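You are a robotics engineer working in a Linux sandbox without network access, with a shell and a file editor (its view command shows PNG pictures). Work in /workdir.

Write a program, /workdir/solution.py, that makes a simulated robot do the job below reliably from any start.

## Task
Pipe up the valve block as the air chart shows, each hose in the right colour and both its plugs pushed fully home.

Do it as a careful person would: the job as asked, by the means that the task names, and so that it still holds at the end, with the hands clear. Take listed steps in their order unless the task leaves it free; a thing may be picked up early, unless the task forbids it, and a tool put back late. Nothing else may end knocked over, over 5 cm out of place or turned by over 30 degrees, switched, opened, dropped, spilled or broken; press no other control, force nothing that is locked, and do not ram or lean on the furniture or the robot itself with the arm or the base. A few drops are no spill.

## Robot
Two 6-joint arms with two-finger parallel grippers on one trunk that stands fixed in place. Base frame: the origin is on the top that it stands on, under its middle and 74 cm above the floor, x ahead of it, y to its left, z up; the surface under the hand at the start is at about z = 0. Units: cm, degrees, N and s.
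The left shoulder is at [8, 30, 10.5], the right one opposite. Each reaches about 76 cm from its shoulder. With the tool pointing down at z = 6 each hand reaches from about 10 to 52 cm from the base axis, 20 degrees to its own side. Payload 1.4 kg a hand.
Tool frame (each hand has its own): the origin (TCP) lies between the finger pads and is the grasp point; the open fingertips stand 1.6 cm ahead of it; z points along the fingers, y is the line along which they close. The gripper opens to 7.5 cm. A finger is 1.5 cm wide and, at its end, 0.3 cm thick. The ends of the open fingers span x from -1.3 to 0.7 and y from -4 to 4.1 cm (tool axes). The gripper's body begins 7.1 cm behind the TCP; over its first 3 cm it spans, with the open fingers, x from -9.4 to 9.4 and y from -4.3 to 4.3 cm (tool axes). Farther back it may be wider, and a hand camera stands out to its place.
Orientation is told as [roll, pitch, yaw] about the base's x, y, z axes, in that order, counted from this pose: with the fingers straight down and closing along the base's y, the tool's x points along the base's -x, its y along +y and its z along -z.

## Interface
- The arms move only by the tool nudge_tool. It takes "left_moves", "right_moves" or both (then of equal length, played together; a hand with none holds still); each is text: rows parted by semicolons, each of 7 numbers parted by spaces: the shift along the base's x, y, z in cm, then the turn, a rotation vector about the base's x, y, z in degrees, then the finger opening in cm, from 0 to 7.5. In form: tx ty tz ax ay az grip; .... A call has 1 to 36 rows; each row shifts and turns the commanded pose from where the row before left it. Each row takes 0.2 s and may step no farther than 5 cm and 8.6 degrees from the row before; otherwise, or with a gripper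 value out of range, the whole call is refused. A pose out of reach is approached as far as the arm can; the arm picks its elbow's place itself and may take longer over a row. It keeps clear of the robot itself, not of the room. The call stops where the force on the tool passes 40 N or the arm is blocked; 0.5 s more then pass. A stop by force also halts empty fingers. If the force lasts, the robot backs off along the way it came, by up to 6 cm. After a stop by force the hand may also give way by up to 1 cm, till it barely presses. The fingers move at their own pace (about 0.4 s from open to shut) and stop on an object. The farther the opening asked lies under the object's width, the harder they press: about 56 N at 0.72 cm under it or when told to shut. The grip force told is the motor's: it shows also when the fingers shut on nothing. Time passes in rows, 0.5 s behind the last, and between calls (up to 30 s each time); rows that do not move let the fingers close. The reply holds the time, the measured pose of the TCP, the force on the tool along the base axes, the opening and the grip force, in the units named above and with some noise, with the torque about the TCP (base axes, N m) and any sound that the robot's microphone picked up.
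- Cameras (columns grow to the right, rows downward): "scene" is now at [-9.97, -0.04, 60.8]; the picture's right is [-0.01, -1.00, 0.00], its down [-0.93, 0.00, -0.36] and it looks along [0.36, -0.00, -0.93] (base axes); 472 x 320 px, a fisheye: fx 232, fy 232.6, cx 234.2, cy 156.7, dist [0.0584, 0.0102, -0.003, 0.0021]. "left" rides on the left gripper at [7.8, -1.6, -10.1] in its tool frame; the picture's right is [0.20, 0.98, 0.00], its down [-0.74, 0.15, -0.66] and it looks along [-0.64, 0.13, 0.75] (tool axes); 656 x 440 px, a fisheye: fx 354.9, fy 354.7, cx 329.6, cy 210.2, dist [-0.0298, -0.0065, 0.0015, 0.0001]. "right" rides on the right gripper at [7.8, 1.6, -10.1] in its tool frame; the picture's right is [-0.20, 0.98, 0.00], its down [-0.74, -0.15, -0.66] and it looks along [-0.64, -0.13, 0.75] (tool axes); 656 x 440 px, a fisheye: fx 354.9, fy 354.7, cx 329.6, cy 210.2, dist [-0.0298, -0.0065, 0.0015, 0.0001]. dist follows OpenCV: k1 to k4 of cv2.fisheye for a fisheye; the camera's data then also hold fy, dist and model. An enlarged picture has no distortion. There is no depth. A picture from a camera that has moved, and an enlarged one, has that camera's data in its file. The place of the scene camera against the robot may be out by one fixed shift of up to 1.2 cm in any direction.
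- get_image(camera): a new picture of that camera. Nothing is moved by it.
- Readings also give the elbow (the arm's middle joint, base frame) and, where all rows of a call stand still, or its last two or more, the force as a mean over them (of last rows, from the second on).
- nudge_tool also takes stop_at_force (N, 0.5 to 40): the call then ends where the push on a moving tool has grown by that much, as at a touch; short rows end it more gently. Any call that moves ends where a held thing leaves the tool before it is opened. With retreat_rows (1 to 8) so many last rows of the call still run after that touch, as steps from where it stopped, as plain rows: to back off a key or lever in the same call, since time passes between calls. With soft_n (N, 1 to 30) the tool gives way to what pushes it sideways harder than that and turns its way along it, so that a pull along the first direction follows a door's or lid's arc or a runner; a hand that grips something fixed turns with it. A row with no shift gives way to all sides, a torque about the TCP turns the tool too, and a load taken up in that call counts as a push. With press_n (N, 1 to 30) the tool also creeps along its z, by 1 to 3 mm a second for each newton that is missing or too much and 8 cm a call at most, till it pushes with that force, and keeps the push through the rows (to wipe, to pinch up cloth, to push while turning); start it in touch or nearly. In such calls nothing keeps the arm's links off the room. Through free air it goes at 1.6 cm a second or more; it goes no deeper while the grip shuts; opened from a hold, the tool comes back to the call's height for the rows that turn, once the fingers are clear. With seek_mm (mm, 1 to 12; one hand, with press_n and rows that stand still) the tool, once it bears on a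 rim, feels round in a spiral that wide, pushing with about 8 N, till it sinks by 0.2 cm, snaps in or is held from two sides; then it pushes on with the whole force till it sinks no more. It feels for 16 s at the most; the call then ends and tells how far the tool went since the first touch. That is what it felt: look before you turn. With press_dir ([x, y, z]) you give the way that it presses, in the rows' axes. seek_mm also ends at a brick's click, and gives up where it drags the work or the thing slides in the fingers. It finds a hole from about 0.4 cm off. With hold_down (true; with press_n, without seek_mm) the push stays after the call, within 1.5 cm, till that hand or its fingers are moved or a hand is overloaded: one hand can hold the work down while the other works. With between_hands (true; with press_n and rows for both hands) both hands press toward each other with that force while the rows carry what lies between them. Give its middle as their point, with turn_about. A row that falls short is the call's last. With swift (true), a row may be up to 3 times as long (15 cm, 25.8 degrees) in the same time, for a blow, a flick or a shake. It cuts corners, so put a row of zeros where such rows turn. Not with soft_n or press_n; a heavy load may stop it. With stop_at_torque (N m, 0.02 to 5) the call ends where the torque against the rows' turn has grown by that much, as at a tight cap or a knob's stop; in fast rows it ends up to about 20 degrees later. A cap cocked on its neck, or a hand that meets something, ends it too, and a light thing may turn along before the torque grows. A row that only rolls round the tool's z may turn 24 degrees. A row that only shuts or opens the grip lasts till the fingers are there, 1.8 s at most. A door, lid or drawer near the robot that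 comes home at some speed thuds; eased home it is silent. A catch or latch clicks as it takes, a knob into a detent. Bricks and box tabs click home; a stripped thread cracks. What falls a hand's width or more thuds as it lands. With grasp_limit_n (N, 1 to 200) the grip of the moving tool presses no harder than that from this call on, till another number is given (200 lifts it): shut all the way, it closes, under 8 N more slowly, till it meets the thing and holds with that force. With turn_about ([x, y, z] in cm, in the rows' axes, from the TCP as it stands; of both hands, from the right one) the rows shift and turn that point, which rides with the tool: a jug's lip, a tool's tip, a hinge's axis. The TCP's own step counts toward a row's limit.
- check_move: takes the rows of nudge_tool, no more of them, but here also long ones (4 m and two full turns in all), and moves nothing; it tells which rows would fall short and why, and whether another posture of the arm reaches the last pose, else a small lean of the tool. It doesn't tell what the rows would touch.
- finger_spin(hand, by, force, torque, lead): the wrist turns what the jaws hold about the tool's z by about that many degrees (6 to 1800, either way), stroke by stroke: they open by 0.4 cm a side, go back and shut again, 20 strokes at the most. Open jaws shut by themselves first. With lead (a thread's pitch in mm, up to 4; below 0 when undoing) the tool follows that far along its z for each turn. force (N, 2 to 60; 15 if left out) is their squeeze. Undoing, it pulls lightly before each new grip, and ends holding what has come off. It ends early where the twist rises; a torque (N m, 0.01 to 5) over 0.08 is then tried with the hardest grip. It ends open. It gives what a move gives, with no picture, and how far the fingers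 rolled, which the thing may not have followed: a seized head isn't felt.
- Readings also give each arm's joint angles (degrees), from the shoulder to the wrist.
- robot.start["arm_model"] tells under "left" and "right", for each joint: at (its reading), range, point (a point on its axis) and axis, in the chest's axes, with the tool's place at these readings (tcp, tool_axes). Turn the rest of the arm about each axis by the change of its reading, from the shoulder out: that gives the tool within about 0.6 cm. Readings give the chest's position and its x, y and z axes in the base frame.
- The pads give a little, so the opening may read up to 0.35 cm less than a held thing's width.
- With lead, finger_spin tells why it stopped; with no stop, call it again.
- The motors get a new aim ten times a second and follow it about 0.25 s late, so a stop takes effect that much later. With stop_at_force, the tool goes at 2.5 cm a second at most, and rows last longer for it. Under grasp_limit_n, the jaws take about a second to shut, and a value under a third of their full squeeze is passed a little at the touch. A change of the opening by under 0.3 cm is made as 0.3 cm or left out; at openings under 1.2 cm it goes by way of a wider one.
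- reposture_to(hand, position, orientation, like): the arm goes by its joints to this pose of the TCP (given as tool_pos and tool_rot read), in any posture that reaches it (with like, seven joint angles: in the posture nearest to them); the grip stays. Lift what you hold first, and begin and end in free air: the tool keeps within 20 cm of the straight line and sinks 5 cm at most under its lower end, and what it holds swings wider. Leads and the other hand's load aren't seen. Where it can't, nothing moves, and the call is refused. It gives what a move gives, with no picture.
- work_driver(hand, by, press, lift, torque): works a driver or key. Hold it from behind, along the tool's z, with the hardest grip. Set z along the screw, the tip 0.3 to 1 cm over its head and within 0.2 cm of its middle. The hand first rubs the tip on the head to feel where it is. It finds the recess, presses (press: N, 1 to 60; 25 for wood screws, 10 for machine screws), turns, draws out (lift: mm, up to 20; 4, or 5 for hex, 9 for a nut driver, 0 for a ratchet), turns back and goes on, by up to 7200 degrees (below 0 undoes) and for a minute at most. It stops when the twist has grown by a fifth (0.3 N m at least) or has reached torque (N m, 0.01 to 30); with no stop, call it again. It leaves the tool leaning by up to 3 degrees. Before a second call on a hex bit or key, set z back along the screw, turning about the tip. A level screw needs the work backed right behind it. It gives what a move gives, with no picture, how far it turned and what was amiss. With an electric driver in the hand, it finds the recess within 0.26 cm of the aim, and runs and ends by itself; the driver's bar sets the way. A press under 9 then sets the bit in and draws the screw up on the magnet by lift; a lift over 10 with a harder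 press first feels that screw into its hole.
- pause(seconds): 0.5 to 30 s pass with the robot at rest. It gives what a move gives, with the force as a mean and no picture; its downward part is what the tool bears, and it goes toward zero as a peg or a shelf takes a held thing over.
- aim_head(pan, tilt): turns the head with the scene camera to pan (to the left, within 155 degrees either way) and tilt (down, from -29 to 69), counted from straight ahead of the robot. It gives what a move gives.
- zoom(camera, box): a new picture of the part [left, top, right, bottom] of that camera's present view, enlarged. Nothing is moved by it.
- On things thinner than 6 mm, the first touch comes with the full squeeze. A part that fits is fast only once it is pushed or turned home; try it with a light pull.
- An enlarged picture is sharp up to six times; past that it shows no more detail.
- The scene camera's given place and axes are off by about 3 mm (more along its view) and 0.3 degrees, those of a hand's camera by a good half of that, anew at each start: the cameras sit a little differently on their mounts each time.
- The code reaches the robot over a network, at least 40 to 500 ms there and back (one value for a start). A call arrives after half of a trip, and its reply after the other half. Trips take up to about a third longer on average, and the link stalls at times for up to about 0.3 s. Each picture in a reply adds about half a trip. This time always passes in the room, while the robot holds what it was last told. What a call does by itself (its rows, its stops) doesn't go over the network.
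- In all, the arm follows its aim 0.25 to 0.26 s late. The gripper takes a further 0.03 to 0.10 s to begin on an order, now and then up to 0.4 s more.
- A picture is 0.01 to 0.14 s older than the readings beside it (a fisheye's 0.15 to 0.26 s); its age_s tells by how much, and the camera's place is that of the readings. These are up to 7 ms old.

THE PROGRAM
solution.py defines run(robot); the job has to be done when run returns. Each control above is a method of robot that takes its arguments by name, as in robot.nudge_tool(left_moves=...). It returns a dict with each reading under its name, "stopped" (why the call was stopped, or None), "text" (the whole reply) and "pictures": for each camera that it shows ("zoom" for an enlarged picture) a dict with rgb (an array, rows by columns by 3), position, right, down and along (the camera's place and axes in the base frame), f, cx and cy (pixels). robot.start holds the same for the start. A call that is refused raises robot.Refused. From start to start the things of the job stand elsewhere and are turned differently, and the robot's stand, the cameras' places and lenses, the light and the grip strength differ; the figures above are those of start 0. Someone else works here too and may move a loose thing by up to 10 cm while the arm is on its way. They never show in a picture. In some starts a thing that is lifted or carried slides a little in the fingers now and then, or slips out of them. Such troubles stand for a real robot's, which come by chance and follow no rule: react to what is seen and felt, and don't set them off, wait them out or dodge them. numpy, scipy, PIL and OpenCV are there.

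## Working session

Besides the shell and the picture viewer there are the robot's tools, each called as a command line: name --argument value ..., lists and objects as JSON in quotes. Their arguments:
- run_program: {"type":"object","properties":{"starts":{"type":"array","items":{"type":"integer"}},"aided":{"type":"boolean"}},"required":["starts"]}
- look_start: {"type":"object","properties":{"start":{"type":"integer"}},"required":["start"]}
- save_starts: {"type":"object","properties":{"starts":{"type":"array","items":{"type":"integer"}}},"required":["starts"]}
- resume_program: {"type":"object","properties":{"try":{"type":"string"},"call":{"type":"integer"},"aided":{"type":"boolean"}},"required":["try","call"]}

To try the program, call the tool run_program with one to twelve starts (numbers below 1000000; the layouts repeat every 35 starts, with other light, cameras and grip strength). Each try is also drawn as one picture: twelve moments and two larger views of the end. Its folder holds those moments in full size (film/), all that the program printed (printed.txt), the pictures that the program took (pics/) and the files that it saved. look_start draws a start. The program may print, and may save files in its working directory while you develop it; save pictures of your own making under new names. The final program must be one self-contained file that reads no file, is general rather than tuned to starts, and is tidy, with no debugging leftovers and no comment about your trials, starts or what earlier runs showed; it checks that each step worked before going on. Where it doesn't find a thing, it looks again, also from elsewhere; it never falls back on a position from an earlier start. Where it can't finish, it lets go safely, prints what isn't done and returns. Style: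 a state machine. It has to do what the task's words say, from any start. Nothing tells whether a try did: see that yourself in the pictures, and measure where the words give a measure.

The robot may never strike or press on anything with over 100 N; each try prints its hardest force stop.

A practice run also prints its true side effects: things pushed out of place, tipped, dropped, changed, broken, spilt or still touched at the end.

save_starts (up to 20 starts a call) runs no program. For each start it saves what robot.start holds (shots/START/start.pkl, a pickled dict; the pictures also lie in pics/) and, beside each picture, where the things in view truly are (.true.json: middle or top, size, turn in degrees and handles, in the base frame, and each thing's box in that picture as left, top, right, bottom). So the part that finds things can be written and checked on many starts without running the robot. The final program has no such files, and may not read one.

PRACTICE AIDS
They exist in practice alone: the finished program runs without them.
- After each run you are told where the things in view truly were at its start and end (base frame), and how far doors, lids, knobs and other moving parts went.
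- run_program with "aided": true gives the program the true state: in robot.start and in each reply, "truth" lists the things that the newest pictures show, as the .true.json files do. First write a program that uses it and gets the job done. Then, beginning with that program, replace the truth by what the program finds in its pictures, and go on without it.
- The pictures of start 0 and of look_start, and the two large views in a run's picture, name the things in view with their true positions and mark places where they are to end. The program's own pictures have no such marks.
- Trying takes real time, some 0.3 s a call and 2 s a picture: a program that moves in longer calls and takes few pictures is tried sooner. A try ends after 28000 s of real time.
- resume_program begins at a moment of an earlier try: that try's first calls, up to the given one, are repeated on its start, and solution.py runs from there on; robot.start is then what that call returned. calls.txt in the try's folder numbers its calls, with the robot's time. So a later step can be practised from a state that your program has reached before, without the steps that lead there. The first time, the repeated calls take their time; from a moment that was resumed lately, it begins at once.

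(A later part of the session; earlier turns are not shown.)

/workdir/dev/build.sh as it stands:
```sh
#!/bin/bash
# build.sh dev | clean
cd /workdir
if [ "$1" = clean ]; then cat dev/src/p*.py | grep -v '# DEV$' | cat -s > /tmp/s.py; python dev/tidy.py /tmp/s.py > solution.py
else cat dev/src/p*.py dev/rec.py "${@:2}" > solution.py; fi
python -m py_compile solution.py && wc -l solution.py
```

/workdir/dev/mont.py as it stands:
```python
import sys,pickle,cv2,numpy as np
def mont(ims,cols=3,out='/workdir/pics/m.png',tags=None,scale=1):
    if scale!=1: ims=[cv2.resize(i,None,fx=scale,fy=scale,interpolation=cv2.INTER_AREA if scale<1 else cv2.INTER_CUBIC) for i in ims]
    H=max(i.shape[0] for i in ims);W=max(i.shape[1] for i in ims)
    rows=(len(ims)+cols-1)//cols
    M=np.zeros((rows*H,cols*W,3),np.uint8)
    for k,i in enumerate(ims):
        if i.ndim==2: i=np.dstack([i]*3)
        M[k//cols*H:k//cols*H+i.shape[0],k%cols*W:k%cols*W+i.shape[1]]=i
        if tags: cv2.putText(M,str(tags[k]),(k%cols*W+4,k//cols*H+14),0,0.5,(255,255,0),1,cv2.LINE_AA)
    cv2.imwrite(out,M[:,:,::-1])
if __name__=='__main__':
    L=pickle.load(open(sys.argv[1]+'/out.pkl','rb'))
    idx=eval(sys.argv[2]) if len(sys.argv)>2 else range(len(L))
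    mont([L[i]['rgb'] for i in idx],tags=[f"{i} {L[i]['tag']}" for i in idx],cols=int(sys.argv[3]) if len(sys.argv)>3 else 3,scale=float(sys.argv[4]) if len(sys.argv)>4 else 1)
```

```bash
cd /workdir/dev; cat src/p7*; cat rec.py
```

```text
# ---------------------------------------------------------------- the job

HEAD_AIMS = [(0, 52), (10, 58), (-10, 58), (0, 46)]
TABLE_TILES = [(20.0, 62.0), (-22.0, 22.0), (-58.0, -20.0)]
JAW_VIEW = sheet(PAD, AHEAD, LEFT, 2.6, 2.6, 2.6)
JAW_SHAPES = [[(x, sign * y, z) for x, z, outer in ((0.6, 1.6, 1.7), (0.6, -4.6, 3.8), (-9.4, -5.3, 3.8))
               for y in (1.5, outer)] for sign in (-1, 1)] + [
    list(itertools.product((-0.4, -9.4), (-4.3, 4.3), (-5.7, -8.0)))]
INSPECTION = np.array([-STANDOFF, 0.0, -1.15])
PROBES = [(0.0, 0.11), (0.0, 0.11), (0.0, -0.04), (0.0, 0.11), (0.0, 0.28), (0.15, 0.11)]
MOST_MOVES = 60
MOST_SNAGS = 6


def box_round(point, half):
    return point + np.array(list(itertools.product((-half, half), (-half, half), (-half / 2, half / 2))))


def nominal_hold(colour):
    """A well-taken plug in the tool's frame."""
    return plug_in_port(ORIGIN, 0, colour, 0.0).moved(port_grip(ORIGIN, 0, 0.0).inverse())


@dataclass
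class Trip:
    """What is known during one move, from leaving the parking place to coming back."""
    move: Move
    pickup: Pose = None
    held: Plug = None
    drift: Pose = None
    misses: int = 0
    snags: int = 0


class Job:
    """The state machine. Each state does its step, checks it and returns the next state."""

    def __init__(self, robot):
        self.rig = Rig(robot)
        self.jig = self.lines = self.face_marks = self.chart_marks = self.head_aim = None
        self.table = self.room = self.trip = None
        self.hoses, self.seated, self.free, self.home = [], [], set(), {}
        self.earlier = {colour: [] for colour in COLOURS}
        self.history = History()

    def run(self):
        state = self.unfold
        while state is not None:
            note("STATE", state.__name__)  # DEV
            self.rig.robot.tag = state.__name__  # DEV
            try:
                state = state()
            except Exception as snag:
                note("SNAG", snag, "" if isinstance(snag, Snag) else "BUG " + __import__("traceback").format_exc())  # DEV
                state = self.after_snag(snag)

    @property
    def side(self):
        return self.trip.move.side

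    @property
    def hand(self):
        return self.rig.pose[self.side]

    def go(self, path, **options):
        self.rig.follow({self.side: path}, **options)

    # Looking and planning.

    def unfold(self):
        self.rig.follow({side: way_to_park(side, self.rig.pose[side]) for side in SIDES})
        return self.locate if self.head_aim is None else self.look_again

    def table_pictures(self):
        return [self.rig.head_picture(np.array([[x, y, 0.0] for x in (5.0, 44.0) for y in span]))
                for span in TABLE_TILES]

    def face_pictures(self, jig):
        return [self.rig.head_picture(jig.place([[0.0, y + dy, z] for dy in (-11.5, 11.5) for z in (-2.0, 5.0)]))
                for y in (21.0, 0.0, -26.0)]

    def locate(self):
        rig = self.rig
        for aim in HEAD_AIMS:
            rig.aim_head(*aim)
            rough = find_jig_roughly(self.table_pictures())
            if rough is None:
                continue
            faces = self.face_pictures(rough)
            jig = refine_jig(faces, rough)
            if jig is None:
                continue
            chart = rig.head_picture(jig.place([CHART_FOOT + y * LEFT - height * CHART_DOWN
                                                for y in (-24.0, 24.0) for height in (-2.0, 31.0)]))
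            self.lines = read_chart(chart, faces, jig)
            if self.lines:
                self.face_marks, self.chart_marks = face_landmarks(faces, jig), chart_landmarks(chart, jig)
                rig.head_shift = (PORT_Z - jig.pos[2]) * UP
                self.jig = jig.shifted(rig.head_shift)
                note("jig", self.jig.pos, bearing(jig.rot[:, 0]), rig.head_shift, self.lines)  # DEV
                self.head_aim = aim
                return self.survey
        return self.give_up("the valve block or its chart could not be made out")

    def check_fittings(self):
        """Finds the plugs that sit in fittings. `home` holds the least depth at which each counts as home."""
        self.rig.aim_head(*self.head_aim)
        faces = self.face_pictures(self.jig)
        self.seated = []
        in_use = {port: line.colour for line in self.lines for port in line.ports if port not in self.free}
        for port, colour in in_use.items():
            picture = best_view(faces, self.jig.place(port_point(port)))
            depth = seated_depth(picture, self.jig, port, colour)
            note("port", port, depth, "bore", find_bore(picture, self.jig.inverse() @ picture.pose, port, 0.2)[1], "collar", seated_depth.debug, self.home.get(port, "-"))  # DEV
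            if find_bore(picture, self.jig.inverse() @ picture.pose, port, 0.2)[1] > 0.55:
                self.free.add(port)
                self.home.pop(port, None)
            elif depth is not None:
                self.seated.append(plug_in_port(self.jig, port, colour, min(depth, HOME_DEPTH)))
                least = self.home.pop(port, np.inf)
                if depth >= least:
                    self.home[port] = max(least, depth - 0.11)
            elif port in self.home:
                self.seated.append(plug_in_port(self.jig, port, colour, HOME_DEPTH))
        return self.survey if self.undone() else self.finish

    def undone(self):
        return [line for line in self.lines if any(port not in self.home for port in line.ports)]

    def survey(self):
        self.table = TableMap(self.table_pictures(), np.array([22.0, 2.0]), 23.0, 64.0)
        self.table.blank(self.rig.outline())
        self.hoses = map_hoses(self.table, self.jig, self.lines, self.seated, self.earlier)
        self.room = Room(self.jig, self.table, [plug.port for plug in self.seated])
        note_survey(self)  # DEV
        return self.plan

    def plan(self):
        self.history.moves += 1
        if self.history.moves > MOST_MOVES:
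            return self.give_up("too many moves have failed")
        planner = Planner(self.room, self.lines, self.hoses, self.history)
        pushes = (planner.push_for(plug) for plug in self.seated if plug.port not in self.home)
        move = next(filter(None, pushes), None) or planner.next_move()
        self.history.fruitless += 1
        if move is None:
            return self.look_again
        note("MOVE", move.kind, move.cost, move.side, move.plug.colour, move.plug.middle, bearing(move.plug.axis), "port", move.port, move.style, "grip", move.grip.pos, tool_angles(move.grip.rot), "goal", move.goal and move.goal.pos, "laid", move.laid and move.laid.middle)  # DEV
        self.trip = Trip(move)
        return self.approach

    def look_again(self):
        self.rig.aim_head(*HEAD_AIMS[self.history.moves % len(HEAD_AIMS)])
        return self.survey

    # Taking a plug or a hose.

    def approach(self):
        move = self.trip.move
        self.rig.grip[self.side] = OPENING
        self.go(joined(self.side, [self.hand, parking_poses(self.side)[0], move.way_in[0]]) + move.way_in[1:])
        return {"fit": self.take_plug, "shift": self.take_hose, "push": self.regrip}[move.kind]

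    def table_offset(self, point):
        """How far from its place in the map the hand camera sees what lies round a point."""
        picture = self.rig.hand_picture(self.side)
        for shape in JAW_SHAPES:
            cv2.fillConvexPoly(picture.rgb, cv2.convexHull(np.int32(picture.pixels(self.hand.place(shape)))), 0)
        near = TableMap([picture], point, 7.0, 7.0)
        note("offset", *self.table.offset_of(near, 3.5))  # DEV
        return self.table.offset_of(near, 3.5)

    def sight(self, guess, reach):
        picture = self.rig.hand_picture(self.side, self.hand.local(box_round(guess.middle, 4.0)))
        plug = sight_loose_plug(picture, guess, reach)
        note("sight", plug.middle, bearing(plug.axis), plug.axis[2], plug.score, "moved", plug.middle - guess.middle)  # DEV
        return plug

    def take_plug(self):
        move = self.trip.move
        offset, _ = self.table_offset(move.plug.at(PLUG_LENGTH))
        plug = self.sight(move.plug.moved(ORIGIN.shifted(offset)), 2.4)
        eye = self.rig.lens[self.side].pose.pos
        alike = [other for hose in self.hoses if hose.colour == plug.colour for other in hose.loose() if other.score]
        if max(alike, key=lambda other: unit(other.middle + offset - eye) @ unit(plug.middle - eye)) is not move.plug:
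            raise Snag("another plug lies where this one should")
        if plug.score < 0.4 or np.linalg.norm(plug.middle - move.plug.middle) > 4.5:
            raise Snag("the plug is not where it was")
        for height in (2.2, 0.7, 0.7):
            hover = plug_grip(plug, *move.style).shifted(height * UP)
            if height < 1.0 and np.linalg.norm(hover.pos - self.hand.pos) < 0.25:
                break
            self.go([hover], stride=1.0, stop_at_force=10)
            closer = self.sight(plug, 1.0)
            if closer.score < 0.25:
                raise Snag("the plug has gone out of sight")
            plug = closer if closer.score > 0.4 else plug
        self.rig.set_grip(self.side, 2.0)
        self.rig.feel(self.side, [plug_grip(plug, *move.style)], 0.15)
        note("at grip", self.hand.local(plug.at(GRIP_BACK)) - PAD)  # DEV
        self.rig.set_grip(self.side, 0.0)
        self.trip.pickup, self.trip.held = self.hand, nominal_hold(plug.colour)
        self.check_width()
        return self.carry

    def check_width(self):
        if not 0.95 < self.rig.width(self.side) < 1.55:
            raise Snag("the fingers do not hold a plug's body")

    def take_hose(self):
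        """Straddles the hose and closes in two steps, each with the fingertips on the table."""
        move = self.trip.move
        offset, agreement = self.table_offset(move.grip.pos)
        if agreement < 0.48:
            raise Snag("the hose is not where it was")
        along = heading(tool_angles(move.grip.rot)[0])
        offset -= 0.5 * (offset @ along) * along
        self.go([move.grip.shifted(offset + 2.8 * UP)], stride=1.5)
        for opening in (1.3, 0.0):
            self.rig.feel(self.side, [move.grip.shifted(offset - 1.0 * UP)], 0.25)
            self.rig.set_grip(self.side, opening)
        self.trip.pickup = self.hand
        if not 0.08 < self.rig.width(self.side) < 1.55:
            raise Snag("the fingers have missed the hose")
        return self.shift

    def shift(self):
        *path, goal = self.trip.move.way_across
        self.history.shifts.append(self.trip.move)
        self.lay_down(path, goal.shifted(self.trip.pickup.pos - self.trip.move.grip.pos))
        return self.release

    def lay_down(self, path, goal):
        self.go(path + [goal.shifted(1.5 * UP)], stride=2.0, stop_at_force=12)
        self.rig.feel(self.side, [goal], 0.25)

    # Fitting a plug.

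    def carry(self):
        self.go(self.trip.move.way_across, stride=2.0, stop_at_force=12)
        return self.inspect

    def inspect(self):
        """Measures how the plug sits in the fingers, against the plain wall under the fitting."""
        trip = self.trip
        self.check_width()
        self.steer(self.locate_hand(), self.lined_up(INSPECTION))
        picture = self.rig.hand_picture(self.side, JAW_VIEW)
        seen = sight_held_plug(picture, trip.held.moved(self.hand), self.hand.rot[:, 1], 5.0)
        held = seen.moved(self.hand.inverse())
        pitch, seat = turn_onto(nominal_hold(held.colour).axis, held.axis)[1], held.at(GRIP_BACK) - PAD
        note("held", seat, "along", seat @ held.axis, "pitch", pitch, held.score, collar_colour(picture, seen))  # DEV
        if held.score < 0.25 or collar_colour(picture, seen) != held.colour:
            raise Snag("the plug in the fingers is not the one that was meant")
        if not -9.0 < pitch < 11.0 or np.linalg.norm(seat) > 1.1 or seat @ held.axis < -0.8:
            raise Snag("the plug sits badly in the fingers")
        trip.held = held
        return self.align

    def locate_hand(self):
        """The hand's true pose in the jig's frame."""
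        trip = self.trip
        picture = self.rig.hand_picture(self.side)
        known = [trip.drift @ picture.pose] if trip.drift else []
        for guesses in (known, camera_guesses(picture, self.jig.inverse() @ picture.pose, self.face_marks)):
            fits = [fit_camera(picture, guess, self.face_marks, self.chart_marks) for guess in guesses]
            camera, support = max(fits, key=itemgetter(1), default=(None, 0))
            note("   support", [fit[1] for fit in fits])  # DEV
            if support >= 8:
                trip.drift = camera @ picture.pose.inverse()
                return trip.drift @ self.hand
        raise Snag("the hand camera cannot make out the fittings")

    def steer(self, tool, want, gain=1.0):
        """Moves the hand from its true pose in the jig's frame toward another."""
        want = tool.toward(want, gain)
        turn = self.jig.rot @ want.rot @ tool.rot.T @ self.jig.rot.T
        self.go([Pose(self.hand.pos + self.jig.rot @ (want.pos - tool.pos), turn @ self.hand.rot)], stride=0.6, rest=2)

    def tip_offset(self, tool):
        offset = tool.place(self.trip.held.at(0.0)) - port_point(self.trip.move.port)
        note("   tip", offset, "tilt", turn_onto(AHEAD, tool.rot @ self.trip.held.axis), "tool", tool_angles(tool.rot))  # DEV
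        return offset

    def lined_up(self, tip):
        """The hand's pose that holds the plug square to its fitting with its tip at a given offset.
        The less the plug stands out, the more the fingers must lean to clear the block."""
        held, level = self.trip.held, tool_axes(0.0)
        lean = tool_angles(spin(turn_onto(level @ held.axis, AHEAD)) @ level)[1]
        overhang = (held.at(GRIP_BACK) - PAD) @ held.axis
        rot = tool_axes(0.0, max(lean, np.interp(overhang, (-0.7, 0.0), (LEAN, LEAN - 6.0))))
        return Pose(port_point(self.trip.move.port) + tip - rot @ held.at(0.0), rot)

    def align(self):
        target = np.array([0.0, *PROBES[self.trip.misses]])
        tool = self.locate_hand()
        self.tip_offset(tool)  # DEV
        for gap, gain in [(2.0, 1.0), (1.0, 1.0), (0.5, 0.9)] + [(0.25, 0.7)] * 6:
            self.steer(tool, self.lined_up(target - gap * AHEAD), gain)
            tool = self.locate_hand()
            error = self.tip_offset(tool) - target
            if gap < 0.6 and error[0] > -0.55 and np.linalg.norm(error[1:]) < 0.09:
                break
        if np.linalg.norm(error[1:]) > 0.4 or error[0] < -1.0:
            raise Snag("the plug cannot be lined up with its fitting")
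        return self.push

    def push(self):
        """Pushes ever harder until the plug snaps home, or turns out to have missed the bore."""
        trip = self.trip
        self.free.discard(trip.move.port)
        thrust = Thrust(self.rig, self.side, trip.held.at(0.0), self.jig.rot[:, 0])
        try:
            if self.depth() < 0.0:
                thrust.bear(0.0, 0.2 - self.depth())
            firm = thrust.rise(3.0, 6.0, 9.0, 11.5)
            if firm and self.seen_depth() > 0.25:
                firm = thrust.rise(14.0, 16.0, 18.0, 20.0)
                if firm and not thrust.snapped and 0.7 < self.seen_depth() < 1.45:
                    firm = thrust.rise(22.0, 24.0, 26.0)
            if firm and thrust.snapped:
                thrust.bear(thrust.force + 1.0, 0.0)
        finally:
            thrust.relax()
        depth = self.seen_depth()
        note("RESULT", thrust.snapped, depth)  # DEV
        if depth > (1.1 if thrust.snapped else 1.35):
            self.home[trip.move.port] = 1.49 if trip.move.kind == "fit" else 1.3
            trip.move.plug.port = trip.move.port
            self.history.fruitless = 0
            dev_tug(self)  # DEV
            return self.release
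        trip.misses += 3 if depth > 0.7 else 1
        if trip.misses >= len(PROBES):
            raise Snag("the plug does not go home")
        self.back_out()
        return self.inspect

    def seen_depth(self):
        return self.tip_offset(self.locate_hand())[0]

    def depth(self):
        return (self.trip.drift @ self.hand).place(self.trip.held.at(0.0))[0]

    def back_out(self):
        """Draws the held plug straight back from its fitting."""
        if self.depth() > 0.3:
            thrust = Thrust(self.rig, self.side, self.trip.held.at(0.0), -self.jig.rot[:, 0])
            for force in (2.0, 4.0, 6.0, 8.0, 10.0, 12.0):
                if self.depth() > 0.0:
                    thrust.bear(force, 0.3)
            thrust.relax()
        self.go([self.hand.shifted(-max(STANDOFF + self.depth(), 0.0) * self.jig.rot[:, 0])], stride=0.7)

    def regrip(self):
        """Takes hold of a plug that sits in its fitting but is not home."""
        trip = self.trip
        plug = trip.move.plug.moved(self.jig.inverse())
        want = plug_grip(plug).shifted(-0.1 * AHEAD)
        for back in (3.0, 1.2, 0.0, 0.0):
            self.steer(self.locate_hand(), want.shifted(-back * want.rot[:, 2]))
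        self.rig.set_grip(self.side, 0.0)
        trip.held = plug.moved(self.locate_hand().inverse())
        trip.pickup = port_grip(self.jig, trip.move.port, -STANDOFF).shifted((BODY_R + 0.3 - PORT_Z) * UP)
        self.check_width()
        return self.push

    def release(self):
        self.rig.set_grip(self.side, OPENING)
        if self.trip.drift:
            self.rig.play({self.side: self.rig.steps(self.hand, [self.hand.shifted(-3.0 * self.hand.rot[:, 2])], 1.0)})
        return self.withdraw

    def withdraw(self):
        path = self.room.way_out(self.side, self.hand)
        self.go(path + joined(self.side, [path[-1]] + parking_poses(self.side)))
        self.trip = None
        return self.check_fittings

    # Mishaps and endings.

    def after_snag(self, snag):
        trip = self.trip
        if trip is None:
            self.history.moves += 5
            return self.give_up(snag) if self.history.moves > MOST_MOVES else self.unfold
        trip.snags += 1
        if trip.snags == 1:
            self.history.failed.append(trip.move)
        if trip.snags > MOST_SNAGS:
            return self.give_up(snag)
        holding = trip.pickup and self.rig.grip[self.side] == 0.0 and self.rig.width(self.side) > 0.08
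        if holding and trip.snags < 3:
            return self.put_back if trip.snags == 1 else self.put_down
        return self.release

    def put_back(self):
        """Lays what the hand holds down where it was taken, by the way that it came."""
        trip = self.trip
        if trip.drift:
            self.back_out()
        way = [trip.pickup] + trip.move.way_across
        nearest = int(np.argmin([np.linalg.norm(pose.pos - self.hand.pos) for pose in way]))
        if np.linalg.norm(self.hand.pos - trip.pickup.pos) > 1.5:
            self.lay_down(way[1:nearest][::-1], trip.pickup.shifted(0.2 * UP))
        return self.release

    def put_down(self):
        """Lowers what the hand holds where it is."""
        self.rig.feel(self.side, [self.hand.shifted((self.trip.pickup.pos - self.hand.pos) * UP)], 0.4)
        return self.release

    def finish(self):
        print("All hoses are fitted.")

    def give_up(self, reason):
        missing = ", ".join(f"{line.colour} hose" for line in self.undone()) if self.lines else "all hoses"
        print(f"Stopping, as {reason}. Not done: {missing}.")
        return self.let_go

    def let_go(self):
        for side in SIDES:
            if self.rig.grip[side] == 0.0:
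                self.rig.set_grip(side, OPENING)


def run(robot):
    robot = Rec(robot)  # DEV
    try:  # DEV
        Job(robot).run()  # DEV
    finally:  # DEV
        robot.save()  # DEV
    return  # DEV
    Job(robot).run()


import pickle as _pk
def note(*a):
    if Rec.me: Rec.me.log(*a)
def note_survey(job):
    R=Rec.me
    if not R: return
    for h in job.hoses: R.log('  hose',h.plugs[0].colour,[(p.port if p.port is not None else (round(float(p.middle[0]),1),round(float(p.middle[1]),1),round(float(bearing(p.axis))),round(float(p.score),2))) for p in h.plugs],h.verdict)
    R.surveys.append(dict(pic=len(R.pics)-1,hoses=[dict(path=h.path,plugs=[(p.colour,p.middle,p.axis,p.score,p.port) for p in h.plugs]) for h in job.hoses],jig=(job.jig.pos,job.jig.rot),shift=job.rig.head_shift,home=set(job.home)))
    T={}
    for p in R.pics[-3:]:
        for t in p['truth'] or []:
            if 'plug' in t['name']: T[tuple(t['centre'])]=t['name'][0]
    if T: R.log('  TRUE',' '.join('%s(%.1f,%.1f,%.1f)'%(n,*c) for c,n in sorted(T.items(),key=lambda i:(i[1],-i[0][1]))))
    R.save()
class Rec:
    """Development wrapper: keeps pictures, readings and notes."""
    me=None
    def __init__(s,robot):
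        s.r=robot; s.start=robot.start; s.Refused=robot.Refused; s.last=robot.start; s.pics=[]; s.n=0; s.tag=''
        s.f=open('log.txt','w'); s.truth=None; Rec.me=s; s.surveys=[]
    def __getattr__(s,name):
        def call(**k):
            r=getattr(s.r,name)(**k); s.n+=1
            if 'left_tool_pos' in r: s.last=r
            if r.get('truth'): s.truth=r['truth']
            for c,p in r.get('pictures',{}).items():
                p={a:b for a,b in p.items() if a!='rgb'}; p.update(tag=s.tag,kind=c,cam=k.get('camera'),truth=r.get('truth'),call=s.n,read={a:b for a,b in s.last.items() if a not in('pictures','truth','arm_model','text')})
                s.pics.append(p)
            if name=='nudge_tool':
                for h in('left','right'):
                    if h+'_moves' in k:
                        extra=[l[:150] for l in r['text'].split('\n') if not l.startswith(('left_','right_','chest','head','time_s','left joints','right joints','stops so far'))]
                        s.log('   .',h,'n',k[h+'_moves'].count(';')+1,r[h+'_tool_pos'],r[h+'_tool_rot'],'F',r.get(h+'_mean force',r[h+'_contact_force']),'w',r[h+'_grip_width'],{a:b for a,b in k.items() if 'moves' not in a} or '',extra or '')
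            return r
        return call
    def log(s,*a):
        with np.printoptions(precision=2,suppress=True,linewidth=200):
            print('[%d %.0fs p%d]'%(s.n,s.last['time_s'],len(s.pics)-1),*[('%.2f'%v if isinstance(v,(float,np.floating)) else v) for v in a],file=s.f,flush=True)
    def save(s):
        _pk.dump(dict(pics=s.pics,surveys=s.surveys),open('rec.pkl','wb'))
DEV_TUG=[]
def dev_tug(job):
    trip=job.trip
    if trip.move.kind=='fit' and trip.move.port in DEV_TUG:
        t=Thrust(job.rig,job.side,trip.held.at(0.0),-job.jig.rot[:,0]); d0=job.tip_offset(job.locate_hand())[0]
        for f in (6,9,11,12,13,14,15):
            t.bear(f,0.0)
            if job.tip_offset(job.locate_hand())[0]<d0-0.12: break
        t.relax(); job.tip_offset(job.locate_hand())
```

```bash
cd /workdir/dev; cp -r src src_019; ./build.sh dev; cat lib.py | head -40; timeout 560 python replay.py '018_*' > /tmp/replay018.txt 2>&1; wc -l /tmp/replay018.txt; grep -c NONE /tmp/replay018.txt
```

```text
1962 solution.py
import glob,pickle,sys,time
sys.path.insert(0,'/workdir/dev')
from mont import mont
def note(*a): pass
for _f in sorted(glob.glob('/workdir/dev/src/p*.py')): exec(compile(open(_f).read(),_f,'exec'))
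np.set_printoptions(precision=2,suppress=True,linewidth=170)
def load(r): return pickle.load(open(glob.glob('/workdir/runs/'+r)[0]+'/out.pkl','rb'))
def u8(i,g=1.): return (255*np.clip(i/255,0,1)**g).astype(np.uint8)
def draw_plug(pic,plug,outline,half=170,g=0.6):
    im=u8(pic.rgb,g).copy(); pts,_=PlugFinder(pic,plug.colour,outline).edges(plug.middle[None],plug.axis[None])
    for q in pic.pixels(pts[0]): cv2.circle(im,tuple((q*8).astype(int)),9,(0,255,0),-1,cv2.LINE_AA,3)
    c=pic.pixels(plug.at(2.7)); 
    return cv2.getRectSubPix(im,(2*half,2*half),(float(c[0]),float(c[1])))
def tool_of(p):
    h=p['cam']; rd=p['read']
    return Pose(np.array(rd[h+'_tool_pos']),Rotation.from_euler('xyz',rd[h+'_tool_rot'],degrees=True).as_matrix()@TOOL_DOWN)
def true_plugs(truth):
    out=[]
    for k,t in enumerate(truth):
        if 'plug' in t['name']: out.append((t['name'].split()[0],np.array(t['centre'])))
    return out
def draw_map(table,pics,hoses=(),plugs=()):
    im=u8(mosaic(pics,table.points),0.8).copy()
    px=lambda p:tuple((((table.flat(np.asarray(p))-table.points[0,0])[1::-1]/MAP_STEP)*8).astype(int))
    for k,h in enumerate(hoses):
        for q in h.path: cv2.circle(im,px(q),12,[(0,255,0),(255,0,255),(0,255,255),(255,255,0),(255,0,0)][k%5],-1,cv2.LINE_AA,3)
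    for p in plugs:
        cv2.line(im,px(p.at(0)),px(p.at(4.5)),(255,0,0),1,cv2.LINE_AA,3); cv2.circle(im,px(p.at(0)),20,(255,0,0),-1,cv2.LINE_AA,3)
    return np.ascontiguousarray(im[::-1,::-1])
class Run:
    def __init__(s,r):
        s.dir=glob.glob('/workdir/runs/'+r)[0]; d=pickle.load(open(s.dir+'/rec.pkl','rb')); s.pics=d['pics']; s.surveys=d['surveys']
        s.files=sorted([f for f in glob.glob(s.dir+'/pics/*.png') if not f.split('/')[-1].startswith('000')],key=lambda f:int(f.split('/')[-1].split('_')[0]))
    def raw(s,i):
        p=dict(s.pics[i]); p['rgb']=cv2.imread(s.files[i])[...,::-1]; return p
    def pic(s,i):
        p=s.raw(i); g=None
        if p['kind']=='zoom':
            j=next((j for j in range(i,-1,-1) if s.pics[j]['kind']==p['cam']),None)
            if j is not None: g=Picture(s.raw(j)).gains
244 /tmp/replay018.txt
0
```

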